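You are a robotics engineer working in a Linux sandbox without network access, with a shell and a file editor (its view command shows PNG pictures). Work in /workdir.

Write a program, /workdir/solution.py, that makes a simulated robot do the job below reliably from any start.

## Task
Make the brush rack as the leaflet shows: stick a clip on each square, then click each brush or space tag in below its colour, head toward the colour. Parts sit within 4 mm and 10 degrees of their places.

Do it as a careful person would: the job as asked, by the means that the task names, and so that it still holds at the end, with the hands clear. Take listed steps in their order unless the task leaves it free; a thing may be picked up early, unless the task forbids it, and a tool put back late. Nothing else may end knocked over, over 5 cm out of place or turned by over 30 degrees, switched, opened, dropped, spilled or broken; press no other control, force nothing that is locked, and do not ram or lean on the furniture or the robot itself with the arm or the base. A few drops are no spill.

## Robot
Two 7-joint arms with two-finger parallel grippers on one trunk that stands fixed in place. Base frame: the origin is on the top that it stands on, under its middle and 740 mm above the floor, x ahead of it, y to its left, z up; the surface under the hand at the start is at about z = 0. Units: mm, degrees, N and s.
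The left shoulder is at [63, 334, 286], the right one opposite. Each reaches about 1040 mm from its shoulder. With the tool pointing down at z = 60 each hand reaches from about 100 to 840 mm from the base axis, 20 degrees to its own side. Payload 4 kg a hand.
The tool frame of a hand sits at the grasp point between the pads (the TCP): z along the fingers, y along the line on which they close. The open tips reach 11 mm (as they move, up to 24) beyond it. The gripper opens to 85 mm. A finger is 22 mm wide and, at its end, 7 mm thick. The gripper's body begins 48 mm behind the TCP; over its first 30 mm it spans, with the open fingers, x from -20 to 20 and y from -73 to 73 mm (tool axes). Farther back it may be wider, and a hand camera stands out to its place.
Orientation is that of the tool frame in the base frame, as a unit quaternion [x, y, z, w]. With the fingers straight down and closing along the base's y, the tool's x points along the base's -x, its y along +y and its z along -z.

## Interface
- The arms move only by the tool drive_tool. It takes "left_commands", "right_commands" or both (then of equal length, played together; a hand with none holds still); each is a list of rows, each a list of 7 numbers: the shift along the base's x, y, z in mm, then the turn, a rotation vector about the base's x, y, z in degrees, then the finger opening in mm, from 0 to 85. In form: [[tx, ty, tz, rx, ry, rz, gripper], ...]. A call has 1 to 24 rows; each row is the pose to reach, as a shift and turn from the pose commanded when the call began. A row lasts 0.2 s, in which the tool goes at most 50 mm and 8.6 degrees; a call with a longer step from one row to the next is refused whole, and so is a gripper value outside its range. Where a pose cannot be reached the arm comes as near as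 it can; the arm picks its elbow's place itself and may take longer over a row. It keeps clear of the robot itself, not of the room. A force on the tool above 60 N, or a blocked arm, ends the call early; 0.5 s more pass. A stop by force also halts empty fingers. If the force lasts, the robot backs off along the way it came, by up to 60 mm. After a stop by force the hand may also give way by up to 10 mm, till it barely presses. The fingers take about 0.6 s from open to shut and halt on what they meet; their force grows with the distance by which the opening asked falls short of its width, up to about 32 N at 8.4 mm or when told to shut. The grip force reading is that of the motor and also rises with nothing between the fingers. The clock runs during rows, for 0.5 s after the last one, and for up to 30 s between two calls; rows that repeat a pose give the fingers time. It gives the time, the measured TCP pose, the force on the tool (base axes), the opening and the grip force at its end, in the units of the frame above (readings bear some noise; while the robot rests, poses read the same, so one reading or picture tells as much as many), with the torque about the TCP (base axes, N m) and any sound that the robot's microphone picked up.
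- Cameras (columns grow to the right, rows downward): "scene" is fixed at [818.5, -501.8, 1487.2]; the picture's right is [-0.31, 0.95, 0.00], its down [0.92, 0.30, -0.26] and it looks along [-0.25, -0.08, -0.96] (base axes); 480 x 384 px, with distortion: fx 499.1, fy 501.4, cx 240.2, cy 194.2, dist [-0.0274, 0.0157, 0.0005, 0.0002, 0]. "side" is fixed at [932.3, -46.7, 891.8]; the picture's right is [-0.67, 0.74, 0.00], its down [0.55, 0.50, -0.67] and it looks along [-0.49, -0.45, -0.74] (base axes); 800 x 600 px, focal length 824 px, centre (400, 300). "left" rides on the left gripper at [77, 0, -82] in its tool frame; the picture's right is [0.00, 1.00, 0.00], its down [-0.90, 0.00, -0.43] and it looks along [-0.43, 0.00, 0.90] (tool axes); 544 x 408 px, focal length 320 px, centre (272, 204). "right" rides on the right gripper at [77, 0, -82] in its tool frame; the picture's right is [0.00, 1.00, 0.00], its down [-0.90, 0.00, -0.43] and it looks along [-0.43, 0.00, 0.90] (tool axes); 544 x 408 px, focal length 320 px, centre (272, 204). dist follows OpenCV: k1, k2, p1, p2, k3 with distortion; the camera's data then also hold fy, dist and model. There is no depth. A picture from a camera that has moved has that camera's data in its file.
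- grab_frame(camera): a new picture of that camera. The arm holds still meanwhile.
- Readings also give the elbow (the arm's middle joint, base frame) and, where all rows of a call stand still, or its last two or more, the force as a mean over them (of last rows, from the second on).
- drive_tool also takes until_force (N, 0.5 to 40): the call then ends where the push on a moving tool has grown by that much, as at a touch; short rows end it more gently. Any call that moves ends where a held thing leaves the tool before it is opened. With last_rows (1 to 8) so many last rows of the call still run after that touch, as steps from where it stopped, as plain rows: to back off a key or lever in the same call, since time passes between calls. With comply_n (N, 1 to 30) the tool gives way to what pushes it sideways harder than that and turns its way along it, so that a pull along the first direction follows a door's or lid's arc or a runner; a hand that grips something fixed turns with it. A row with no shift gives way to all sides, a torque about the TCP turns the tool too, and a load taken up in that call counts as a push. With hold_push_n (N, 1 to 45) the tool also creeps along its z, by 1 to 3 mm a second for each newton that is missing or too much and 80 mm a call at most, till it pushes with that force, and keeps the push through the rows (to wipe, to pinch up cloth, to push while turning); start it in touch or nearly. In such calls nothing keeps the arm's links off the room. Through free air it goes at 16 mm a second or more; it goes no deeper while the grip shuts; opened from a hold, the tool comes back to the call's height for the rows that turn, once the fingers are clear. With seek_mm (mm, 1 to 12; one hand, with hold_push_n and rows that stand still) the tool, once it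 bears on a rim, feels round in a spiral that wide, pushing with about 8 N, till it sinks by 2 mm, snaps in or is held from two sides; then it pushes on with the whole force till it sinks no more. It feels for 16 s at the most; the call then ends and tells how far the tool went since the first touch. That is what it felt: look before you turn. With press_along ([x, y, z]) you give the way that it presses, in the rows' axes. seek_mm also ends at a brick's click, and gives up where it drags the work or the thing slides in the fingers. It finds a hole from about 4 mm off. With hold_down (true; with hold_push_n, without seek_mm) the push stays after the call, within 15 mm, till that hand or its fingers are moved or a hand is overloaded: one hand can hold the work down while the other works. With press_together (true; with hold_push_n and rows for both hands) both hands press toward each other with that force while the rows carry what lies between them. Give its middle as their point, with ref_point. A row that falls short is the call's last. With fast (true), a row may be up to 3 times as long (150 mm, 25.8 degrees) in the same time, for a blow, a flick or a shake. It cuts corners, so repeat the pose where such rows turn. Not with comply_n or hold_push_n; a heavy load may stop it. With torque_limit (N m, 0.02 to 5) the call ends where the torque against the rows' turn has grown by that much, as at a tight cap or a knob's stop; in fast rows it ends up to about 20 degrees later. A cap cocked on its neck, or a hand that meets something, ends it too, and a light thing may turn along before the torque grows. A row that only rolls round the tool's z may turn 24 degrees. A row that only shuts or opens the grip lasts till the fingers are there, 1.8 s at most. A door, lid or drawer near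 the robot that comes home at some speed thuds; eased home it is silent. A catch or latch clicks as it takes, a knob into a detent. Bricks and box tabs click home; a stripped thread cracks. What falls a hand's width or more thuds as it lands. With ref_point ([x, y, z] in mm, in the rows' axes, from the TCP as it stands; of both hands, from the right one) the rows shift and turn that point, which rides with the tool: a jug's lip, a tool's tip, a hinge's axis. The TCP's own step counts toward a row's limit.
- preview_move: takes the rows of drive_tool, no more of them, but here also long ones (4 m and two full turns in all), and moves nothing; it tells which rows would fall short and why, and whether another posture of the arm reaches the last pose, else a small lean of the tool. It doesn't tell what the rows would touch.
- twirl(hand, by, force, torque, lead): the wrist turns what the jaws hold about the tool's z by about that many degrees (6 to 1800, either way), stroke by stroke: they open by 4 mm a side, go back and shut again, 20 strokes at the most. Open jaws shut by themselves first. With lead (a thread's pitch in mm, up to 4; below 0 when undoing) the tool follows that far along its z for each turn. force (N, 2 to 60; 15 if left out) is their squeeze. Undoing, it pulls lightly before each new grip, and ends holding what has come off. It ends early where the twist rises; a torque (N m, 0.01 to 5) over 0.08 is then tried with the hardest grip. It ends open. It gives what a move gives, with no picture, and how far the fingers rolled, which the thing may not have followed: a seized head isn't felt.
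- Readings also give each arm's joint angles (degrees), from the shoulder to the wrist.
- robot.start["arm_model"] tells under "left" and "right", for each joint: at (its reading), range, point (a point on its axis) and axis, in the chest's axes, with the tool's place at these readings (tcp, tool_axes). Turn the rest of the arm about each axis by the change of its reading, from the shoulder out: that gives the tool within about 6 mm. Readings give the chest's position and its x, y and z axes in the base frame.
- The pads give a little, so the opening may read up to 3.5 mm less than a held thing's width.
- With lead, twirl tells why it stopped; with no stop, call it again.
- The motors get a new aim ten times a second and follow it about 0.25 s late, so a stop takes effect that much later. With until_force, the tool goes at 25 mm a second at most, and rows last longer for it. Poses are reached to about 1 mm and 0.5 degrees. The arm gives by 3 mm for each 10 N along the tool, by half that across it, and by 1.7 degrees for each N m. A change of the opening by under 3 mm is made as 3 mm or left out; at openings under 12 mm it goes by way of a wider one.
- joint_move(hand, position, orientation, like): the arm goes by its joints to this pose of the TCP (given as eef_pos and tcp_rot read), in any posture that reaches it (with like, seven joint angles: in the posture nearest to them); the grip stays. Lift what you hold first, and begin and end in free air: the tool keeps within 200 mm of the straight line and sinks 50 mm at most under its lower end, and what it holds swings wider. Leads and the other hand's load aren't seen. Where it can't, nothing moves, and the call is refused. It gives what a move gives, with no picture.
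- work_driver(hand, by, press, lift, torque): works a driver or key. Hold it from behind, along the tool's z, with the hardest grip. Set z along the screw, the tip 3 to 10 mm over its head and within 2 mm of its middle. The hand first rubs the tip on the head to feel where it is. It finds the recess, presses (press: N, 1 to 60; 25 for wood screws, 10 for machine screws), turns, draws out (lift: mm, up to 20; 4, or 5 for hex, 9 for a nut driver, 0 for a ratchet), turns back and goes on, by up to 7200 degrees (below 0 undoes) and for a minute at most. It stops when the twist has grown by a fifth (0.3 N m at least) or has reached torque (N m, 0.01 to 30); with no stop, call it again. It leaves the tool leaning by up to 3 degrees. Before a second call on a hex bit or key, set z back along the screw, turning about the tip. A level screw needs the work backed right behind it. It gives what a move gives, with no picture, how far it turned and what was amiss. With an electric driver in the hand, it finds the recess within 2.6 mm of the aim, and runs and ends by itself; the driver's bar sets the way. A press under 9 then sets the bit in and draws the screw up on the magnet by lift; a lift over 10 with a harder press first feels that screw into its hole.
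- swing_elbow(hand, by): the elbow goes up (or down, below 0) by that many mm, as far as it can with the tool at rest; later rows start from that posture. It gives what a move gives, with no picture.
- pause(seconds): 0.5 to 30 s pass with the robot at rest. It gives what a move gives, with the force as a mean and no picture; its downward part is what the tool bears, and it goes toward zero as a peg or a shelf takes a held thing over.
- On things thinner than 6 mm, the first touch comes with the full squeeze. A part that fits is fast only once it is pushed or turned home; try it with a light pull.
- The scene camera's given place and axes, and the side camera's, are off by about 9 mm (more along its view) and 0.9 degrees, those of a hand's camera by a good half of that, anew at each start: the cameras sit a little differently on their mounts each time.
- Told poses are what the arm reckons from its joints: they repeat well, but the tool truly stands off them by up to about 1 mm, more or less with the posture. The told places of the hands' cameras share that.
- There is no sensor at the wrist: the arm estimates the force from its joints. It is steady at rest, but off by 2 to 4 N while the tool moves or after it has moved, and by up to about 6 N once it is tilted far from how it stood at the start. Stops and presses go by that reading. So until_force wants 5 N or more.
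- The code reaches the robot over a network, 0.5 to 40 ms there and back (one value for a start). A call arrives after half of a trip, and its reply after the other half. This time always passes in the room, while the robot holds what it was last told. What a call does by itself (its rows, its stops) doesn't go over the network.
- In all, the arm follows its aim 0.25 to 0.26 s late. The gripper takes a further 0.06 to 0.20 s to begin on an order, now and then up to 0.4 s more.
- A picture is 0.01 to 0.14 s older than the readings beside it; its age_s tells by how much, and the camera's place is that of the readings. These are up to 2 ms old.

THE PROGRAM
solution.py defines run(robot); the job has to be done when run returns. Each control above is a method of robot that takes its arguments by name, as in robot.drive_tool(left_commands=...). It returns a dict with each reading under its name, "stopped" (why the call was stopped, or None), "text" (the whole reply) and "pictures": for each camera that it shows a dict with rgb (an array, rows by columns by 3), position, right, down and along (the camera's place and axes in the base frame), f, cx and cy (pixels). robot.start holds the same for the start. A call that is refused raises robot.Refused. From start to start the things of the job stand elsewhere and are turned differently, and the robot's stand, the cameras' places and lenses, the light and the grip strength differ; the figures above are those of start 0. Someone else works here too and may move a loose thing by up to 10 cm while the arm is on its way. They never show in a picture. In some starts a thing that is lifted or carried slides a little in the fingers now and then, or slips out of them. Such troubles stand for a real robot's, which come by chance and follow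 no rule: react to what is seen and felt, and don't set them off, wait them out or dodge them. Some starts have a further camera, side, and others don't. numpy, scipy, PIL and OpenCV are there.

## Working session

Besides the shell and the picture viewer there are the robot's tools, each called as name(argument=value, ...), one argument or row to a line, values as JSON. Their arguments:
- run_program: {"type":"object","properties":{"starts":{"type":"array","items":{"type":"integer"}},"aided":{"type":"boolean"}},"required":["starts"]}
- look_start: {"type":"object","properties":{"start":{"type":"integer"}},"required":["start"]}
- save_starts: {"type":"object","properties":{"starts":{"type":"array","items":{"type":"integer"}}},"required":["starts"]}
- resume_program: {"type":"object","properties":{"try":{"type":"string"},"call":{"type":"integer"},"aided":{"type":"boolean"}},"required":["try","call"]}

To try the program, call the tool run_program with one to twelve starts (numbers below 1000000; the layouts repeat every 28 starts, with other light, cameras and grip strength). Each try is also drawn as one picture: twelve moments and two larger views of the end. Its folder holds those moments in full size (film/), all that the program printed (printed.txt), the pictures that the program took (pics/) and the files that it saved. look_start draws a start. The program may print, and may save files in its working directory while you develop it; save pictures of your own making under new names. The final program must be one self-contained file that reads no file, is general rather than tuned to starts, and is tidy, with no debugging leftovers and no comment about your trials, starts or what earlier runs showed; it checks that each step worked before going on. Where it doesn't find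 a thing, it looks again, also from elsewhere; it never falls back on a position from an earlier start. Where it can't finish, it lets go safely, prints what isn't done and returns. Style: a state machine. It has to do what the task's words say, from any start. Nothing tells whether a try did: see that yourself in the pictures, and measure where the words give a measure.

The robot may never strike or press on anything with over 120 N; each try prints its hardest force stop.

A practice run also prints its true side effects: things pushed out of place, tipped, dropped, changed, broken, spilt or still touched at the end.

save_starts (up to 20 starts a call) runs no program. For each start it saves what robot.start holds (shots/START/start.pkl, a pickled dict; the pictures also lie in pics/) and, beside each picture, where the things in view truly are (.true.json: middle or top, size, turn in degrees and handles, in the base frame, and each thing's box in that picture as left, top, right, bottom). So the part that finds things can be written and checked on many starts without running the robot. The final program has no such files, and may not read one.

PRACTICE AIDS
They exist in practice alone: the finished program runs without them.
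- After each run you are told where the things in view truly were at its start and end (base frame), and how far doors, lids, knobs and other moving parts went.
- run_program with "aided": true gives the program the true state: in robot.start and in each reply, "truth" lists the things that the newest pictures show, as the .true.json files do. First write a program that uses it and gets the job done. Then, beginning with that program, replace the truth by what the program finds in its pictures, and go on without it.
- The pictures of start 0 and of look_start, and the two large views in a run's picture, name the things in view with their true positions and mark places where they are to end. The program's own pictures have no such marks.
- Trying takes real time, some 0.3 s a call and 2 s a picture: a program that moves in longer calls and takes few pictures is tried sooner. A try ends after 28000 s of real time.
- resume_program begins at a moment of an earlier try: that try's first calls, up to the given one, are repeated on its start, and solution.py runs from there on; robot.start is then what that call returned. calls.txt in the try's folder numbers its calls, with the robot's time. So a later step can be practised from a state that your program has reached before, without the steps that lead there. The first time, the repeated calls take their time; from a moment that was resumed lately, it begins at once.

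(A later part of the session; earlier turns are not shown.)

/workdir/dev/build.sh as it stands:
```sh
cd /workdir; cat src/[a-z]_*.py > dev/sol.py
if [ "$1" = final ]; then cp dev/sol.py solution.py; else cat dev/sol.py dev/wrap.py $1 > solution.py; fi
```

```bash
cd /workdir && cat src/e_*.py src/f_*.py
```

```text
# ---------------------------------------------------------------- what lies on the bench

BODY_CLEARANCE = 8.0
WORK_AREA = (-260, -540), (330, 540)  # in the frame's axes
GROUND_STEP = 5.0
GROUND = np.dstack(np.meshgrid(np.arange(-120, 211, GROUND_STEP), np.arange(-420, 421, GROUND_STEP), 0.0))
ALL_ROLLS = (0, 45, -45, 90, -90, 135, -135, 180)
LIKELY = {CLIP: 0.28, BRUSH: 0.3, TAG: 0.3}  # scores from afar that are worth a close look
CLEAR = {CLIP: 0.36, BRUSH: 0.45, TAG: 0.45}  # scores from afar that leave little doubt
CONFIRMED = {CLIP: 0.27, BRUSH: 0.55, TAG: 0.55}  # scores from close by
STILL_THERE = {CLIP: 0.23, BRUSH: 0.4, TAG: 0.3}  # scores of a known part, which may catch the light


class Bench:
    """What is known of the frame, the parts and the free room round them."""

    def __init__(self, frame, colours, leaflet):
        self.frame, self.colours, self.leaflet = frame, colours, leaflet
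        self.home = frame  # the mat stays where it is if the frame is pushed
        self.leads = []  # where loose parts seem to lie
        self.doubts = []  # where a part was sought or gripped in vain
        self.fitted = {}  # (slot, colour) -> the part that is fast there, in the frame's axes
        self.ground = frame(GROUND) + Z * (MAT_Z - BOARD_Z)
        self.bare = np.zeros(GROUND.shape[:2], bool)

    def may_hold(self, place):
        """Whether a part can lie at this place."""
        local = self.home.inverse()(place)[:2]
        return np.array_equal(local, np.clip(local, *WORK_AREA)) and leaflet_distance(self.leaflet, place) > 8

    def streaks(self, view, colour, level):
        swatch = self.frame(SWATCHES[colour] + box((-1, 1), (-1, 1), (0,)) * (SWATCH_HALF + 2))
        found = colour_streaks(view, self.colours[colour], self.colours, swatch, level)
        return [streak for streak in found if self.may_hold(streak[0])]

    def note(self, view):
        """Takes in what a picture from high up shows."""
        pixels = view.project(self.ground)
        grey = sample(cv2.GaussianBlur(view.saturation, (0, 0), 2), pixels) < 0.2
        self.bare = np.where(sample(view.clear, pixels) > 0.99, grey, self.bare)
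        for place, contrast in clip_spots(view):
            if self.may_hold(place):
                lead = fit_clip([view], place, 5, (MAT_Z,), UPRIGHT)
                self.add(replace(lead, score=lead.score + contrast / 2))
        for colour in range(SLOTS):
            for streak in self.streaks(view, colour, MAT_Z) if (colour, colour) not in self.fitted else ():
                self.add(replace(fit_coloured([view], self.colours[colour], streak, (0, 90, -90, 180)), colour=colour))

    def comb(self, views, point):
        """Seeks clips patch by patch round this point: one that has fallen over is as grey as the mat."""
        steps = np.arange(-160, 161, 40)
        for place in flat(point) + box(steps, steps, (MAT_Z,)):
            if self.may_hold(place) and all(view.shows(place).all() for view in views):
                levels = (BOARD_Z, RIM_Z) if within(self.frame, place, BOARD_HALF) else (TABLE_Z, MAT_Z, BOARD_Z)
                self.add(fit_clip(views, place, 21, levels, UPRIGHT + FALLEN))

    def add(self, lead):
        """Keeps the best of the leads that may be one thing."""
        if lead.score < 0.8 * LIKELY[lead.shape]:
            return
        spread = 16 if lead.shape is CLIP else 50
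        lead.score *= 0.7 ** sum(d.colour == lead.colour and apart(d.middle, lead.middle) < 12 for d in self.doubts)
        same = [other for other in self.leads + self.fast()
                if other.colour == lead.colour and apart(other.middle, lead.middle) < spread]
        if all(lead.score > other.score for other in same):
            self.leads = [other for other in self.leads if not any(other is s for s in same)] + [lead]

    def forget(self, part):
        """Drops the leads that this part accounts for."""
        def is_it(lead):
            same_colour = part.colour is not None and lead.colour == part.colour
            return same_colour or np.mean(cKDTree(flat(part.cloud)).query(flat(lead.cloud))[0] < 6) > 0.6

        self.leads = [lead for lead in self.leads if not is_it(lead)]

    def fast(self):
        return [replace(part, pose=self.frame @ part.pose, score=np.inf) for part in self.fitted.values()]

    def is_fast(self, part):
        """Whether this is just one of the fitted parts seen again."""
        return any(fast.shape is part.shape and np.linalg.norm(fast.middle - part.middle) < 7 for fast in self.fast())

    def best_lead(self, colour):
        """A part that has strayed onto the rack is in the way, so it comes first."""
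        def urgency(lead):
            return lead.score + (lead.score > LIKELY[lead.shape] and within(self.frame, lead.middle, BOARD_HALF))
        return max((lead for lead in self.leads if lead.colour == colour), key=urgency, default=None)

    def examine(self, views, lead):
        """The loose part near this lead as close pictures show it, or None."""
        on_rack = within(self.frame, lead.middle, FRAME_HALF)
        if lead.colour is None:
            found = [fit_clip(views, lead.middle, 12, (17, 20, 23, 27, 31) if on_rack else (0, 2, 4, 6, 8))]
        else:
            found = [fit_coloured(views, self.colours[lead.colour], streak, ALL_ROLLS) for view in views
                     for streak in self.streaks(view, lead.colour, BOARD_Z + 8 if on_rack else MAT_Z)
                     if apart(streak[0], lead.middle) < 70]
        found = [part for part in found if part.score > CONFIRMED[part.shape] and not self.is_fast(part)]
        return replace(max(found, key=lambda part: part.score), colour=lead.colour) if found else None

    def follow(self, views, part, spread):
        """The part fitted to these pictures, starting from where it is thought to be; None if it isn't there."""
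        if part.colour is None:
            pose = refine(CLIP, part.pose, views, any_edge, (4, 3, 2, 2), spread)
            score = clip_score(pose, views)
        else:
            colour = self.colours[part.colour]
            pose = refine(part.shape, part.pose, views, colour_edge(colour), (14, 8, 4, 3, 2), spread)
            score = colour_score(part.shape, pose, views, colour)
        return replace(part, pose=pose, score=score) if score > STILL_THERE[part.shape] else None

    def obstacles(self, scores):
        """The points of the parts seen with at least these scores, of each kind no more than the kit has."""
        ranked, clouds = sorted(self.leads + self.fast(), key=lambda lead: -lead.score), [np.zeros((0, 3))]
        for colour in (None, *range(SLOTS)):
            kind = [lead for lead in ranked if lead.colour == colour and lead.score > scores[lead.shape]]
            clouds += [lead.cloud for lead in kind[:SLOTS if colour is None else 1]]
        return np.vstack(clouds)

    def level(self, points, views, least):
        """The height of the surface under these points."""
        on_mat = np.any([sample(v.saturation, v.project(flat(points) + Z * MAT_Z)) < 0.2 for v in views], 0)
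        return np.select([within(self.frame, points, BOARD_HALF - 1), within(self.frame, points, FRAME_HALF + 1),
                          on_mat], [BOARD_Z, RIM_Z, MAT_Z], least)

    def headroom(self, tool, obstacles):
        """How far the hand's body stays above the mat, the frame and these points."""
        body = tool(HAND)
        body = body[body[:, 2] < body[:, 2].min() + 40]
        floor = np.where(within(self.frame, body, FRAME_HALF + 25), RIM_Z, MAT_Z)
        under = np.where(apart(body[:, None], obstacles) < 30, obstacles[:, 2], 0).max(1, initial=0)
        return np.min(body[:, 2] - np.maximum(floor, under))

    def free_room(self):
        """A function that tells how far points lie inside the bare, free part of the mat."""
        def cells(points):
            return (self.home.inverse()(points) - GROUND[0, 0])[..., :2] / GROUND_STEP

        free = ndimage.binary_closing(self.bare, np.ones((9, 9))) & ~within(self.frame, self.ground, FRAME_HALF)
        columns, rows = np.clip(cells(self.obstacles(LIKELY)) + 0.5, 0, np.array(free.shape[::-1]) - 1).astype(int).T
        free[rows, columns] = free[[0, -1]] = free[:, [0, -1]] = False
        room = ndimage.distance_transform_edt(free).astype(np.float32) * GROUND_STEP
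        return lambda points: sample(room, cells(points))


# ---------------------------------------------------------------- gripping and putting down

@dataclass
class Hold:
    """Where a part can be pinched: the fingertips best pass the point by bite, and must pass it by least."""
    point: tuple
    axis: np.ndarray
    width: float
    bite: float
    least: float
    cost: float


# Only the first hold of each shape suits the rack; the others serve to fetch a part that lies badly.
HOLDS = {
    CLIP: [Hold((0, 0, 9), X, 10, 4.4, -1, 0), Hold((0, 0, 9), Y, 13.5, 4.4, -1, 6),
           Hold((0, 0, 1.3), X, 22, 3, 1, 10), Hold((0, 0, 1.3), Y, 22, 3, 1, 10)],
    BRUSH: [Hold((47.7, 0, AXIS_Z), Y, 19.5, 4.2, 1.8, 0), Hold((-38.7, 0, 10), Y, 24, 6, -1, 15),
            Hold((47.7, 0, AXIS_Z), Z, 12, 6, 1.5, 5), Hold((-38.7, 0, 12), Z, 24, 6, 1, 20),
            Hold((-38.7, 0, 15), X, 36, 4, 0, 30)],
    TAG: [Hold((34, 0, AXIS_Z), Y, 22.4, 4, -1, 0), Hold((-21, 0, 4.2), Y, 17.2, 2.8, -0.5, 25),
          Hold((34, 0, AXIS_Z), Z, 11, 4, -4, 5),
          Hold((34.3, -7.3, AXIS_Z), X, 43.3, 0, -1.8, 20), Hold((34.3, 7.3, AXIS_Z), X, 43.3, 0, -1.8, 20)]}
SYMMETRIES = {CLIP: (0, 180), BRUSH: (0,), TAG: (0,)}
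TIP_CLEARANCE = 1.2
PLAYS = (12, 5)  # how much wider than the part the fingers open: as a rule, and where room is short
RELEASE_LEANS = (55, 45, 35, 25, 15)
DETOUR_COST, HOPELESS_COST = 25, 280


@dataclass
class Grasp:
    shape: Shape
    hold: Hold
    tool: Pose
    opening: float
    held: Pose  # the part in the tool frame, once the fingers have squared it up
    direct: bool = False  # good enough to go straight to the rack

    def likeness(self, other):
        """1 if both take a part that lies the same way up by the same hold, 2 if from the same side as well."""
        same_way_up = angle(Z @ self.tool.R @ self.held.R, Z @ other.tool.R @ other.held.R) < 25
        return (self.hold is other.hold and same_way_up) * (1 + self.held.near(other.held, 12, 20))

    @property
    def hover(self):
        """Drawn back along the fingers to the height for travel."""
        forward = self.tool.R @ Z
        return self.tool.moved(forward * (SAFE_Z - self.tool(fingertips(self.opening))[:, 2].min()) / forward[2])


def squared_up(held, hold):
    """Closing fingers turn the hold's axis onto theirs and push its point between them."""
    axis = held.R @ hold.axis
    rotation = turn(swing(axis, Y * np.sign(axis[1]))) @ held.R
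    return Pose(rotation, held(hold.point) * (1, 0, 1) - rotation @ hold.point)


def placing(arm, grasp, target):
    """The tool's pose that brings the held part to the target with the wrist least wound up, or None."""
    tools = [target @ level_pose((0, 0, 0), yaw) @ grasp.held.inverse() for yaw in SYMMETRIES[grasp.shape]]
    return min(filter(arm.reaches, tools), key=lambda tool: abs(arm.posture(tool)[6]), default=None)


def righting(grasp):
    """The tool's pose over the origin that lets the part go on the mat as upright and low as may be, with its cost."""
    upright = grasp.held.R.T
    lean, roll = swing(-Z, upright @ Z), heading((-upright[2, 2], upright[1, 2]))
    rotations = [turn(-unit(lean) * max(np.linalg.norm(lean) - limit, 0)) @ upright for limit in RELEASE_LEANS]
    rotations += [turn(X * (np.clip(roll, -limit, limit) - roll)) @ upright for limit in RELEASE_LEANS]
    options = []
    for rotation in rotations:
        tool = Pose(rotation, np.zeros(3))
        part, leaning = tool @ grasp.held, angle(rotation @ Z, -Z)
        height = MAT_Z - min(part(grasp.shape.points)[:, 2].min(), part.p[2],
                             tool(fingertips(grasp.hold.width + 10))[:, 2].min() - TIP_CLEARANCE,
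                             tool(HAND)[:, 2].min() - BODY_CLEARANCE - 1)
        middle = part(grasp.shape.middle)
        fall = height + middle[2] - grasp.shape.middle[2] - MAT_Z
        finger_under = max(abs(rotation[2, 1]) - 0.3, 0)
        cost = 2 * max(part.tilt - 8, 0) + 0.5 * fall + 3 * max(fall - 8, 0) + 0.1 * leaning + 100 * finger_under
        if leaning < max(RELEASE_LEANS) + 1:
            options.append((tool.moved(Z * height - flat(middle)), cost))
    return min(options, key=lambda option: option[1])


def attitudes(part):
    """Ways to set the fingers on a part, as (cost, hold, the tool's rotation, its pitch), the plainest first."""
    ways = []
    for hold in HOLDS[part.shape]:
        axis = part.pose.R @ hold.axis
        for flip, twist, roll in product((0, 180), (0, -15, 15, -30, 30), range(-35, 36, 5)):
            rolled = turn(Z * (heading(axis) + 90 + flip + twist)) @ DOWN @ turn(X * roll)
            askew = np.degrees(np.arccos(min(abs(axis @ rolled @ Y), 1)))
            for pitch in range(-55, 56, 5) if askew < 36 else ():
                cost = hold.cost + askew * max(0.8, hold.width / 22) + 0.4 * np.hypot(roll, pitch)
                ways.append((cost, hold, rolled @ turn(Y * pitch), pitch))
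    return sorted(ways, key=lambda way: way[0])


def fit_fingers(part, hold, rotation, pitch, play, obstacles, level):
    """The deepest grasp in this attitude that touches nothing else, with a cost for what its bite lacks."""
    axis, point = part.pose.R @ hold.axis @ rotation, part.pose(hold.point)
    opening = hold.width / abs(axis[1]) + 22 * abs(axis[0] / axis[1]) + play
    tips = Pose(rotation, point + rotation @ X * np.clip(pitch / 2, -7.5, 7.5))
    own, others = squared_up(tips.inverse() @ part.pose, hold)(part.shape.cloud), tips.inverse()(obstacles)
    in_the_way = np.vstack([own[abs(own[:, 1]) > hold.width / 2 + 1.5], others])
    in_the_way = in_the_way[np.all(abs(in_the_way[:, :2]) < (12.5, opening / 2 + 9), 1)]
    corners = tips(flat(fingertips(opening)))
    uneven = hold.width / 2 * abs(axis[2])
    bite = min(hold.bite + uneven, in_the_way[:, 2].min(initial=np.inf) - 1.5,
               np.min(corners[:, 2] - level(corners) - TIP_CLEARANCE) / -rotation[2, 2])
    tool = tips.moved(rotation @ Z * (bite - tip_depth(hold.width)))
    cost = 5 * (hold.bite + uneven - bite) + 30 * max(hold.least + uneven - bite, 0) + 1.5 * (max(PLAYS) - play)
    return Grasp(part.shape, hold, tool, opening, squared_up(tool.inverse() @ part.pose, hold)), cost


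def plan_grasp(arm, bench, part, views, target, fruitless):
    """The best way to take this part that isn't like the fruitless ones, or None."""
    around = bench.obstacles(CLEAR)
    obstacles = np.vstack([around, bench.frame(RIM)])
    obstacles = obstacles[apart(obstacles, part.middle) < 130]
    level = partial(bench.level, views=views, least=MAT_Z if part.cloud[:, 2].min() > MAT_Z - 3 else TABLE_Z)
    best, lowest = None, np.inf
    for cost, hold, rotation, pitch in attitudes(part):
        if cost >= lowest:
            break
        if not arm.nearly_reaches(Pose(rotation, part.pose(hold.point) - rotation @ Z * 20)):
            continue
        grasp, lack = min((fit_fingers(part, hold, rotation, pitch, play, obstacles, level) for play in PLAYS),
                          key=lambda fit: fit[1])
        poses = grasp.tool, grasp.hover, grasp.tool.moved(Z * SAFE_Z)
        if cost + lack > min(lowest, HOPELESS_COST) or not all(map(arm.reaches, poses)):
            continue
        headroom = bench.headroom(grasp.tool, np.vstack([around, part.cloud]))
        if headroom < BODY_CLEARANCE:
            continue
        grasp.direct = cost + part.pose.tilt < 1 and lack < 5 and placing(arm, grasp, target) is not None
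        cost += lack + max(2 * BODY_CLEARANCE - headroom, 0) + 0.02 * abs(arm.posture(grasp.tool)[6])
        cost += 0 if grasp.direct else DETOUR_COST + righting(grasp)[1]
        cost += 12 * sum(map(grasp.likeness, fruitless))
        if cost < lowest:
            best, lowest = grasp, cost
    return best


def plan_berth(arm, bench, grasp):
    """The tool's pose for laying the held part on the mat, where it has room and can be taken well; or None."""
    over_origin, _ = righting(grasp)
    outline = np.vstack([grasp.held(grasp.shape.cloud[::12]), fingertips(grasp.hold.width + 24) - Z * 20])
    places, room = flat(bench.ground[::2, ::2].reshape(-1, 3)), bench.free_room()
    places = places[(abs(apart(places, arm.shoulder) - 490) < 160) & (room(places) > 15)]
    obstacles, options = bench.obstacles(LIKELY), []
    for yaw in range(0, 360, 15) if len(places) else ():
        tool = level_pose((0, 0, 0), yaw) @ over_origin
        outward = unit(flat(places - arm.shoulder)) @ (tool @ grasp.held).R @ X
        merit = (np.minimum(room(places[:, None] + tool(outline)).min(1), 30) + 8 * np.minimum(outward + 0.5, 0)
                 - 0.01 * apart(places, arm.pose.p) - 0.01 * angle(tool.R @ X, arm.pose.R @ X))
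        options += zip(merit, [tool] * len(places), places)
    for _, tool, place in sorted(options, key=lambda option: -option[0]):
        tool = tool.moved(place)
        if arm.reaches(tool) and arm.reaches(arm.lifted(tool)) and bench.headroom(tool, obstacles) > BODY_CLEARANCE:
            return tool
    return None
```

```bash
cd /workdir && cat src/g_*.py
```

```text
# ---------------------------------------------------------------- the state machine

class State(Enum):
    MAKE_ROOM = auto()
    FIND_FRAME = auto()
    CHOOSE = auto()
    SURVEY = auto()
    INSPECT = auto()
    GRASP = auto()
    SET_ASIDE = auto()
    PLACE = auto()
    FASTEN = auto()
    RECOVER = auto()
    SEARCH = auto()
    REVIEW = auto()
    FINISH = auto()
    DONE = auto()


@dataclass(eq=False)
class Step:
    """One part to make fast: the clip of a slot (colour None), or the brush or tag of its colour."""
    slot: int
    colour: int
    looks: int = 0
    surveys: int = 0
    grasps: int = 0
    fruitless: list = field(default_factory=list)  # the grasps that didn't bring the part to the rack
    clicked: bool = False

    @property
    def key(self):
        return self.slot, self.colour

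    def __str__(self):
        return f"the {'clip' if self.colour is None else 'brush or tag'} of square {self.slot + 1}"


FRAME_SEARCH = [(260, -305), (370, -215), (260, -450), (430, -360), (395, -70)]  # from the shoulder
REST = (370, -260, -35)  # from the shoulder
CALIBRATION_VIEWS = [(0, 260, -25, 0), (-40, 230, -10, -45), (0, 250, 0, -120), (60, 200, 0, 135), (-60, 170, 10, 50)]
# Each survey has its distance and its aims in the frame's axes: a quick one, a close one and a wide one.
SURVEYS = [(335, [(-60, -380), (130, -370), (130, -120), (140, 130), (140, 390), (-80, 340)]),
           (230, [(x, y * np.sign(x)) for x in (-60, 140) for y in range(-400, 401, 200)]),
           (335, [(-120, -470), (180, -460), (200, -150), (200, 160), (180, 470), (-110, 430)])]
MAX_LOOKS, MAX_GRASPS, MAX_REVIEWS, MAX_MISHAPS = 45, 16, 3, 120
PLACE_TOLERANCE, TURN_TOLERANCE = {CLIP: 2.6, BRUSH: 3.3, TAG: 3.3}, 7.0
TACK_FORCE, STICK_FORCE, CLICK_FORCE = 5.0, 26.0, 46.0
CLICK_X = 15.0  # where the fingertips push a part home, just clear of the prongs
MOUTH_Z = 7.0  # a part let go at this height finds its own way between the prongs, without levering the clip


class RackBuilder:
    """Each state has a method of its name, which does that state's work and gives the next state."""

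    def __init__(self, robot):
        self.robot, self.arm, self.bench = robot, Arm(robot), None
        self.steps = [Step(slot, None) for slot in range(SLOTS)] + [Step(slot, slot) for slot in range(SLOTS)]
        self.step = self.part = self.views = self.plan = None
        self.mishaps = self.reviews = 0
        self.troubles = []  # the places of mishaps that are still to be searched

    def run(self):
        state = State.MAKE_ROOM
        while state is not State.DONE:
            try:
                state = getattr(self, state.name.lower())()
            except (Mishap, self.robot.Refused) as mishap:
                print(f"{state.name.lower()}, {self.step or 'setting up'}: {mishap}")
                self.mishaps += 1
                state = State.RECOVER if self.mishaps < MAX_MISHAPS else State.FINISH

    # ---- looking

    def look(self, point, distance, lean=0.0, spin=0.0, side=0.0):
        """A picture of this point, with the tool as nearly in the given attitude as reach and room allow."""
        arm = self.arm
        opening = 0 if arm.holding else WIDE_OPEN
        changes = product((0, -10, 10, -20, 20), np.arange(-60, 61, 2.5), (0, 30, 60, -40))
        for aside, inward, farther in sorted(changes, key=lambda c: 3 * abs(c[0]) + abs(c[1]) + abs(c[2]) / 2):
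            rotation = arm.attitude(point, side + aside, lean + inward, spin)
            tool = Pose(rotation, point - rotation @ CAMERA(Z * (distance + farther)))
            if arm.lift(tool, opening) < 1 and arm.reaches(tool):
                arm.travel(tool, opening)
                return arm.view()
        raise Mishap("the place can't be looked at")

    def look_from_both_sides(self, point, distance, lean):
        return [self.look(point, distance, lean, side=side) for side in (-20, 20)]

    def overlook(self, point, distance=335, closely=False):
        """Notes the parts round this point."""
        point = flat(point) + Z * MAT_Z
        self.bench.note(self.look(point, distance, CAMERA_DOWN + 5))
        if closely and self.step.colour is None:
            self.bench.comb(self.look_from_both_sides(point, 250, -10), point)

    def view_rack(self, pose_of_tool, refound=False):
        """A picture from pose_of_tool() with the fingers shut; follows the frame if it has been moved."""
        bench = self.bench
        self.arm.travel(pose_of_tool(), 0)
        view = self.arm.view()
        frame = track_frame(view, bench.frame)
        if not frame and not refound:
            self.refind_frame()
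            return self.view_rack(pose_of_tool, refound=True)
        bench.frame = frame or bench.frame
        return view

    def refind_frame(self):
        bench = self.bench
        for aside in (0, -130, 130):
            view = self.look(bench.frame((-50, aside, 0)), 370, CAMERA_DOWN, 30)
            frame = track_frame(view, bench.frame) or refind_frame(view, bench.frame, bench.colours)
            if frame:
                bench.frame = frame
                return
        raise Mishap("the frame can't be found")

    # ---- the places on the rack

    def target(self, step):
        """Where the step's part is let go: on its square, or in the mouth of the clip that sticks there."""
        place = SQUARES[step.slot]
        if step.colour is not None and not step.clicked:
            place = place * X + self.bench.fitted[step.slot, None].pose.p * Y + MOUTH_Z * Z
        return self.bench.frame @ level_pose(place)

    def finger_over(self, place):
        """The pose of shut fingers, broadside to the row, with their tips at this place in the frame's axes."""
        return self.bench.frame @ Pose(turn(Z * -90) @ DOWN, place + Z * tip_depth(0))

    def verify(self, step, shape):
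        """The step's part in the frame's axes if it lies as it should; else None, with a lead to it."""
        bench, square = self.bench, SQUARES[step.slot]
        view = self.view_rack(lambda: self.finger_over(square + (CLICK_X / 2, 5, 55)))
        due = Sighting(shape, bench.frame @ level_pose(square), 1, step.colour)
        if shape is CLIP:
            part = fit_clip([view], due.pose.p, 6, (BOARD_Z,), UPRIGHT)
            part = part if part.score > STILL_THERE[CLIP] else None
        else:
            part = bench.follow([view], due, (5, 5, 0, 0, 0, 5))
        gauge = box((0, BRUSH.middle[0]), (0,), (0,))
        for yaw in SYMMETRIES[shape] if part else ():
            pose = part.pose @ level_pose((0, 0, 0), yaw)
            if (apart(pose(gauge), due.pose(gauge)).max() < PLACE_TOLERANCE[shape]
                    and pose.near(due.pose, np.inf, TURN_TOLERANCE)):
                return replace(part, pose=bench.frame.inverse() @ pose)
        bench.add(replace(part or due, score=1))
        return None

    def press_on(self, part, place, force, enough=lambda: False):
        """Presses with shut fingers on a part at this place, both in the frame's axes."""
        under = part.cloud[abs(part.cloud[:, 0] - place[0]) < 8]
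        tool = self.finger_over(flat(place) + Z * (under[:, 2].max() + 2.5))
        self.arm.travel(tool, 0)
        pressed = self.arm.lower(tool) < 2 and self.arm.press(force, enough)
        self.arm.rise()
        if not pressed:
            raise Mishap("the fingers didn't meet the part where it was seen")

    def click_in(self, part, clip):
        """Pushes a part down beside the prongs till the clip is heard to snap."""
        arm = self.arm
        if arm.heard != "snap":
            self.press_on(part, clip.pose.p + X * CLICK_X, CLICK_FORCE, lambda: arm.heard == "snap")
        if arm.heard:
            self.step.clicked = arm.heard == "snap"

    # ---- states

    def make_room(self):
        """The left hand isn't needed and moves off; the right one draws away from the leaflet."""
        way = max(230 - self.robot.start["left_eef_pos"][1], 0)
        rows = [[0, y, 0, 0, 0, 0, WIDE_OPEN] for y in np.linspace(0, way, 2 + int(way / ROW_SHIFT))[1:].tolist()]
        self.robot.drive_tool(left_commands=rows)
        self.arm.drive(line(self.arm.pose, self.arm.pose.moved((60, 0, 40)), ROW_SHIFT))
        return State.FIND_FRAME

    def find_frame(self):
        """Finds the frame by its row of colours, and calibrates the hand camera on it."""
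        arm = self.arm
        for aim in FRAME_SEARCH * 2:
            arm.optics = Optics()
            wide = self.look(flat(arm.shoulder) + (*aim, MAT_Z), 380, CAMERA_DOWN)
            wide = wide.balanced(wide.rgb[wide.saturation <= np.percentile(wide.saturation, 75)])
            spots = [place for place, _ in colour_spots(wide)]
            if len(spots) < 3:
                continue
            middle = np.median(spots, 0)
            first, second = sorted(spots, key=lambda spot: apart(spot, middle))[:2]
            across = (heading(second - first) - heading(middle - arm.shoulder)) % 180 - 90
            view = self.look(middle, 350, CAMERA_DOWN, across)
            found = discover_frame(view)
            if found:
                view = view.balanced(sample(view.rgb, view.project(found[0](BLANK_BOARD))))
                found = discover_frame(view)
            if not found:
                continue
            frame, colours = found
            views = [self.look(frame((-50, aside, 0)), *attitude) for aside, *attitude in CALIBRATION_VIEWS]
            frame = calibrate(arm.optics, views, frame, colours)
            if frame:
                arm.leaflet = find_leaflet([wide, view, *views], frame)
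                self.bench = Bench(frame, deepened(colours, views), arm.leaflet)
                return State.CHOOSE
        return State.FINISH

    def choose(self):
        """The next step in the leaflet's order: clips, then brushes, then tags."""
        def turn_in_leaflet(step):
            lead = bench.best_lead(step.colour)
            return step.colour is not None, lead is not None and lead.shape is TAG

        bench = self.bench
        due = [step for step in self.steps if step.key not in bench.fitted
               and step.looks < MAX_LOOKS and step.grasps < MAX_GRASPS
               and (step.surveys < len(SURVEYS) or bench.best_lead(step.colour))
               and (step.colour is None or (step.slot, None) in bench.fitted)]
        self.part = self.plan = None
        if self.troubles:
            return State.SEARCH
        if not due:
            return State.REVIEW if self.reviews < MAX_REVIEWS else State.FINISH
        step = self.step = min(due, key=turn_in_leaflet)
        lead = bench.best_lead(step.colour)
        return State.INSPECT if lead and (step.surveys or lead.score > LIKELY[lead.shape]) else State.SURVEY

    def survey(self):
        """Looks all round the frame, from other places each time."""
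        distance, aims = SURVEYS[self.step.surveys]
        self.step.surveys += 1
        for aim in aims:
            self.overlook(self.bench.home((*aim, 0)), distance, closely=self.step.surveys > 1)
        return State.CHOOSE

    def inspect(self):
        """Looks closely at the best lead from two sides, at another slant each time."""
        bench, lead = self.bench, self.bench.best_lead(self.step.colour)
        distance, lean = 180 if lead.shape is CLIP else 205, (0, -10, 10)[self.step.looks % 3]
        self.step.looks += 1
        bench.leads = [other for other in bench.leads if other is not lead]
        self.views = self.look_from_both_sides(lead.middle, distance, lean)
        self.part = bench.examine(self.views, lead)
        if not self.part:
            bench.doubts.append(lead)
            if lead.score > CLEAR[lead.shape]:
                self.overlook(lead.middle)
            return State.CHOOSE
        bench.forget(self.part)
        if apart(self.part.middle, lead.middle) > 30:
            bench.add(self.part)
            return State.CHOOSE
        return State.GRASP

    def grasp(self):
        """Takes the part, after a last look from just above it."""
        arm, bench, step, part = self.arm, self.bench, self.step, self.part
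        step.grasps += 1
        plan = self.plan = plan_grasp(arm, bench, part, self.views, self.target(step), step.fruitless)
        if not plan:
            bench.doubts.append(part)
            raise Mishap("the fingers can't get at the part")
        step.fruitless.append(plan)
        arm.travel(plan.hover, plan.opening)
        latest = bench.follow([arm.view()], part, (3, 3, 0, 0, 0, 3))
        if not latest or not latest.pose.near(part.pose, 3, 5):
            raise Mishap("the part isn't where it was")
        short = arm.lower(plan.tool)
        if short > 3:
            raise Mishap("the fingers met something on their way down")
        if arm.reply["stopped"]:
            arm.drive([arm.pose.moved(Z * 2)])
        arm.grip(0)
        if abs(arm.width - plan.hold.width) > (2.5 if plan.direct else 5):
            bench.doubts.append(part)
            raise Mishap("the fingers didn't close on the part as they should")
        if plan.direct:
            step.fruitless.pop()
        plan.held = squared_up(arm.measured.inverse() @ part.pose, plan.hold)
        arm.load = plan.held(part.shape.points)
        arm.rise()
        return State.PLACE if plan.direct else State.SET_ASIDE

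    def set_aside(self):
        """Lays a part that isn't held well enough on a free spot, to be taken afresh."""
        arm, plan = self.arm, self.plan
        tool = plan_berth(arm, self.bench, plan) or plan.tool
        arm.travel(tool, 0)
        arm.lower(tool)
        self.bench.add(replace(self.part, pose=arm.pose @ plan.held, score=1))
        arm.let_go()
        return State.CHOOSE

    def place(self):
        """Sets a clip on its square, or lays a brush or tag into its clip."""
        def tool():
            pose = placing(arm, plan, self.target(self.step))
            if not pose:
                raise Mishap("the square is out of reach")
            return pose

        arm, plan = self.arm, self.plan
        toward_colours = self.bench.frame.R @ ((0, 0, 0) if plan.shape is CLIP else (-25, 0, 65))
        view = self.view_rack(lambda: tool().moved(toward_colours))
        if plan.shape is not CLIP:
            seen = refine(plan.shape, view.tool @ plan.held, [view], colour_edge(self.bench.colours[self.step.colour]),
                          (14, 8, 4, 3, 2), (3, 3, 1, 3, 3, 3))
            if not seen.near(view.tool @ plan.held, 12, 14):
                raise Mishap("the part has turned in the fingers")
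            arm.travel(tool(), 0)
        arm.heard = None
        if arm.lower(tool().moved(Z * (1.5 if plan.shape is CLIP else 0))) > 5:
            raise Mishap("the part met something over its place")
        if plan.shape is CLIP:
            arm.press(TACK_FORCE)
        arm.let_go()
        return State.FASTEN

    def fasten(self):
        """Clicks a brush or tag home, presses the clip's pad on, and checks the result."""
        arm, bench, step, shape = self.arm, self.bench, self.step, self.part.shape
        part = self.verify(step, shape)
        if not part:
            raise Mishap("the part doesn't lie in its place")
        clip = part if shape is CLIP else bench.fitted[step.slot, None]
        if shape is not CLIP:
            self.click_in(part, clip)
        self.press_on(clip, clip.pose.p, STICK_FORCE)
        if shape is not CLIP and arm.heard == "pop":
            self.click_in(part, clip)
        if shape is not CLIP and not step.clicked:
            raise Mishap("the part didn't click in")
        part = self.verify(step, shape)
        if not part:
            raise Mishap("the part moved under the press")
        bench.fitted[step.key] = part
        return State.CHOOSE

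    def recover(self):
        """Frees the hand after a mishap."""
        arm = self.arm
        if not self.bench:
            return State.FIND_FRAME
        if self.part:
            self.troubles.append(arm.pose(Z * tip_depth(arm.width)) if self.plan else self.part.middle)
        if arm.holding:
            return State.SET_ASIDE
        arm.load = None
        if arm.opening == 0 and arm.width > 3:
            arm.let_go()
        return State.CHOOSE

    def search(self):
        """Looks at what lies round the place of a mishap."""
        self.overlook(self.troubles.pop(), closely=True)
        return State.CHOOSE

    def review(self):
        """Looks over the finished slots once more."""
        self.reviews += 1
        fitted = self.bench.fitted
        faulty = [step for step in self.steps if step.colour is not None and step.key in fitted
                  and not self.verify(step, fitted[step.key].shape)]
        for step in faulty:
            del fitted[step.key]
        return State.CHOOSE if faulty else State.FINISH

    def finish(self):
        """Puts down whatever is held, lifts the hand clear and tells what isn't done."""
        arm = self.arm
        try:
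            if arm.holding:
                arm.lower(arm.pose.moved(-Z * arm.pose(arm.load)[:, 2].min()))
                arm.let_go()
            arm.load = None
            arm.travel(Pose(DOWN, arm.shoulder + REST), WIDE_OPEN)
        except (Mishap, self.robot.Refused) as mishap:
            print(f"finish: {mishap}")
        missing = [str(step) for step in self.steps if not self.bench or step.key not in self.bench.fitted]
        print("Not done: " + ", ".join(missing) if missing else "The rack is complete.")
        return State.DONE


def run(robot):
    RackBuilder(robot).run()
```

```bash
cd /workdir && sh dev/build.sh && python -c "import ast;ast.parse(open('solution.py').read())" && cat dev/wrap.py && cat dev/digest.sh && cat dev/t35.py
```

```text
# ================= development wrapper =================
import pickle as _pk, time as _time, traceback as _tb
np.set_printoptions(precision=1, suppress=True, linewidth=220)
class Spy:
    def __init__(s, r):
        s.r=r; s.start=r.start; s.Refused=r.Refused; s.n=0; s.last=r.start; s.job=None; s.T=[dict(t) for t in r.start.get('truth',[])]; s.calls=[]; s.spent={}; s.inhand=None; s.where={}
    def watch(s,r):
        if not r.get('truth') or 'right_eef_pos' not in r: return
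        T=[t for t in r['truth'] if 'centre' in t]
        tool=Pose(Rotation.from_quat(r['right_tcp_rot']).as_matrix(),np.array(r['right_eef_pos']))
        t=min(T,key=lambda t:np.linalg.norm(np.array(t['centre'])-tool(Z*20))+(0 if s.job and s.job.plan and s.job.plan.shape.name in t['name'] else 1000))
        if s.job and s.job.arm.load is not None and s.job.step.colour!=7:
            now=(tool.inverse()(t['centre']),t['tilt'],angle(tool.R@Z,-Z))
            if s.inhand is None: s.inhand=s.pre
            if s.inhand is not None and (np.linalg.norm(now[0]-s.inhand[0])>2 or (abs(now[1]-s.inhand[1])>2 and abs(now[2]-s.inhand[2])<1.5)):
                print('     #%d SLID'%s.n,now[0]-s.inhand[0],'tilt',s.inhand[1],'->',now[1],'w',r['right_gripper_width']); s.inhand=now
        else: s.inhand=None; s.pre=(tool.inverse()(t['centre']),t['tilt'],angle(tool.R@Z,-Z))
    def __getattr__(s,name):
        def f(**k):
            s.n+=1; t0=_time.time()
            try: r=getattr(s.r,name)(**k)
            except s.Refused as e: print('     #%d REFUSED'%s.n,name,e,k); raise
            s.last=r; s.spent[name]=s.spent.get(name,0)+round(_time.time()-t0,2); s.watch(r)
            if name=='grab_frame': r['pictures'][k['camera']]['n']=s.n
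            ex=[x[:170] for x in r['text'].split('\n') if not x.startswith(('left_','right_','chest','time','right joints','left joints','hardest','stops so'))]
            if ex and name!='grab_frame': print('     #%d'%s.n,ex,'F',r.get('right_contact_force'),'w',r.get('right_gripper_width'),r.get('right_eef_pos'))
            if (name=='joint_move' or name=='drive_tool' and 'right_commands' in k) and s.job:
                s.calls.append((s.n,np.array(k['position']) if 'position' in k else s.job.arm.pose.p+k['right_commands'][-1][:3],len(k.get('right_commands',[])),r['right_eef_pos'],r['right_contact_force'],r['right_gripper_width'],r['stopped'],r['right_joint angles'],r.get('truth'),r['right_tcp_rot'],s.job.arm.load is not None))
            return r
        return f
def _desc(p):
    return '%s at %s head %.0f tilt %.0f z %.1f s %.2f'%(p.shape.name,p.middle[:2],heading(p.pose.R@X),p.pose.tilt,p.pose.p[2],p.score) if p else 'None'
def _true(spy,p):
    T=[t for t in spy.last.get('truth') or [] if 'centre' in t and 'frame' not in t['name']]
    if not T: return ''
    t=min(T,key=lambda t:np.linalg.norm(np.array(t['centre'])-p)); return '| true %s %s yaw %s tilt %s'%(t['name'].split()[-1],t['centre'],t['yaw'],t['tilt'])
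def _relstate(T):
    f=[t for t in T if 'frame' in t['name']][0]
    th=np.radians(f['yaw']-90); M=np.array([[np.cos(th),np.sin(th)],[-np.sin(th),np.cos(th)]]); out=[]
    for t in T:
        if t is f or 'centre' not in t: continue
        d=M@(np.array(t['centre'][:2])-f['centre'][:2])
        out.append((t['name'].split()[-1],round((d[1]+157.5)/45),round(float(d[0]),1),round(float((d[1]+180)%45-22.5),1),t['centre'][2],(t['yaw']-f['yaw']+90)%360-90,t['tilt']))
    return f,sorted(out)
def _judge(rel):
    bad=[]; want={'clip':(-22,24),'brush':(-4.3,29),'tag':(-9,23)}
    for n,slot,x,y,z,yaw,tilt in rel:
        if n not in want: continue
        if n=='clip': yaw=(yaw+90)%180-90
        if np.hypot(x-want[n][0],y)>3.2 or abs(yaw)>6 or tilt>6 or abs(z-want[n][1])>0.6 or not 0<=slot<8: bad.append((n,slot,x,y,z,yaw,tilt))
    return 'n=%d bad=%s'%(len(rel),bad)
def _audit(job,spy):
    arm,F=job.arm,job.bench.frame
    def state():
        job.look(F((0,0,0)),330,-20,30); spy.grab_frame(camera='scene'); arm.drive([arm.pose]); return _relstate(spy.last['truth'])
    f,before=state(); print('BEFORE',before); print('AUDIT before',_judge(before))
    if not TILT: return
    tool=F@Pose(turn(Z*-90)@DOWN,np.array([-111,0,41.8-17])); arm.travel(tool,30); arm.lower(tool); arm.grip(0)
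    piv=F((119,0,-9))-arm.pose.p; ey=F.R@Y; p0=arm.pose
    for sgn in (1,-1):
        piv=F((119,0,-9))-np.array(spy.last['right_eef_pos'])
        arm.reply=spy.drive_tool(right_commands=[[0,0,0,*map(float,sgn*ey*58*i/24),0] for i in range(1,25)],ref_point=piv.tolist()); arm.reply=spy.pause(seconds=1)
    arm.pose=arm.measured; arm.grip(30); arm.rise()
    f,after=state(); print('AUDIT after',_judge(after))
TILT=False
def run(robot):
    spy=Spy(robot); job=spy.job=RackBuilder(spy); t00=_time.time(); rec=[]
    def wrap(name):
        m=getattr(job,name)
        def f():
            if name!='choose': print('#%d t%.0f %s %s'%(spy.n,spy.last.get('time_s') or job.arm.reply['time_s'],name.upper(),job.step.key if job.step else ''))
            lead=job.bench.best_lead(job.step.colour) if name=='inspect' else None
            try: return m()
            finally:
                if name=='inspect':
                    print('     lead',_desc(lead),'->',_desc(job.part),_true(spy,(job.part or lead).middle))
                if name=='grasp' and job.plan:
                    g=job.plan; print('     hold',[h is g.hold for h in HOLDS[g.shape]].index(True),'direct' if g.direct else 'rough',job.arm.posture(g.tool).round(),'room %.0f'%job.arm.leaflet_room(job.arm.posture(g.tool)),'lean %.0f'%angle(g.tool.R@Z,-Z),'askew',np.degrees(np.arcsin((job.part.pose.R@g.hold.axis@g.tool.R)[[0,2]])),'w',job.arm.width,'pred',(job.arm.pose@g.held)(g.shape.middle),'%.0f'%(job.arm.pose@g.held).tilt,_true(spy,(job.arm.pose@g.held)(g.shape.middle)))
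                if name=='survey': print('     leads',' '.join('%s%s:%.2f'%(l.shape.name[0],'' if l.colour is None else l.colour,l.score) for l in sorted(job.bench.leads,key=lambda l:-l.score)))
        setattr(job,name,f)
    for st in State:
        if st is not State.DONE: wrap(st.name.lower())
    v0=job.verify
    def verify(step,shape):
        p=v0(step,shape)
        print('     #%d verify'%spy.n,'%s head %.1f tilt %.1f s %.2f'%(p.pose.p-SQUARES[step.slot],heading(p.pose.R@X),p.pose.tilt,p.score) if p else 'FAILED '+_desc(job.bench.best_lead(step.colour)))
        return p
    job.verify=verify
    try:
        job.run()
        print('SUMMARY calls %d sim %.0f s real %.0f s mishaps %d fitted %d'%(spy.n,job.arm.reply['time_s'],_time.time()-t00,job.mishaps,len(job.bench.fitted) if job.bench else -1))
        print('SPENT',{k:round(v) for k,v in spy.spent.items()})
        if 'truth' in robot.start: _audit(job,spy)
    except Exception: print('CRASH',_tb.format_exc())
    o,b=job.arm.optics,job.bench
    _pk.dump(dict(seat=(o.seat.R,o.seat.p),white=o.white,colours=b and b.colours,frame=b and (b.frame.R,b.frame.p),home=b and (b.home.R,b.home.p),leaflet=job.arm.leaflet and (job.arm.leaflet.R,job.arm.leaflet.p),calls=spy.calls),open('log.pkl','wb'))
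    print(' '*3000)
for d in "$@"; do echo "=== $d"; grep -vE '^#[0-9]+ t|verify \[|^     lead |^     hold|heard: snap.\] F|^BEFORE|^     leads|^ *$' $d/printed.txt | cut -c1-${W:-210}; done
from runlog import *
from multiprocessing import Pool
def job(d):
    n,st=d.split('/')[-1].split('_start'); R=Run(int(n),st); txt=open(d+'/printed.txt').read(); out=[]
    for m in re.finditer(r'#(\d+) t\d+ PLACE \((\d), \d\)\n(?:     .*\n)*#(\d+) t\d+ FASTEN.*\n     #\d+ verify \[(.*?)\] head (\S+)',txt):
        a,slot,b=int(m[1]),int(m[2]),int(m[3]); k=max(k for k in R.pics if a<k<b); v=R.view(k)
        shape=TAG if slot in (1,4) else BRUSH; h=HOLDS[shape][0]
        Q=DOWN@turn(Z*(0 if v.tool.R[0,0]>0 else 180)); held=Pose(Q,np.zeros(3)); held.p=Z*(tip_depth(h.width)-h.bite)-Q@h.point
        seen=v.tool.inverse()@refine(shape,v.tool@held,[v],colour_edge(R.colours[slot]),(14,8,4,3,2),(3,3,1,3,3,3))
        clip=re.findall(r'FASTEN \(%d, None\)\n.*\n(?:.*\n)*?     #\d+ verify \[(.*?)\]'%slot,txt)
        cy=float(clip[-1].split()[1]) if clip else np.nan
        def cl(c):
            p=R.frame(SQUARES[slot]); T=[t for t in R.truth(c) if 'clip' in t['name']]; return min(T,key=lambda t:apart(np.array(t['centre']),p))
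        c0,c1=cl(k),cl(b)
        out.append((int(n),int(st),slot,k,-seen((0,0,AXIS_Z))[1]*np.sign(v.tool.R[0,0]),*turn_vector(seen.R@held.R.T),cy,float(m[4].split()[0]),float(m[4].split()[1]),float(m[5]),c1['centre'][1]-c0['centre'][1],c1['tilt'],seen((0,0,AXIS_Z))[0]-held((0,0,AXIS_Z))[0],np.sign(v.tool.R[0,0])))
    return out
if __name__=='__main__':
    cv2.setNumThreads(1); np.set_printoptions(threshold=99999,precision=1)
    ds=sorted(sum((glob.glob('/workdir/runs/%03d_*'%n) for n in map(int,sys.argv[1:])),[])); ds=[d for d in ds if d[-11:]!='041_start53']
    A=np.array(sum(Pool(2).map(job,ds,1),[])); np.save('place.npy',A)
    print('run start slot call | necky rx ry rz | clipy | laid x y head | clip dy tilt | seen dx')
    for nm,S in (('brush',~np.isin(A[:,2],(1,4))),('tag',np.isin(A[:,2],(1,4)))):
        B=A[S]; print(nm,len(B),'mean',np.nanmean(B[:,4:],0),'sd',np.nanstd(B[:,4:],0))
    print(A[(abs(A[:,4]-A[:,8])>1.2)|(A[:,13]>1)|(abs(A[:,10])>1.5)])
```

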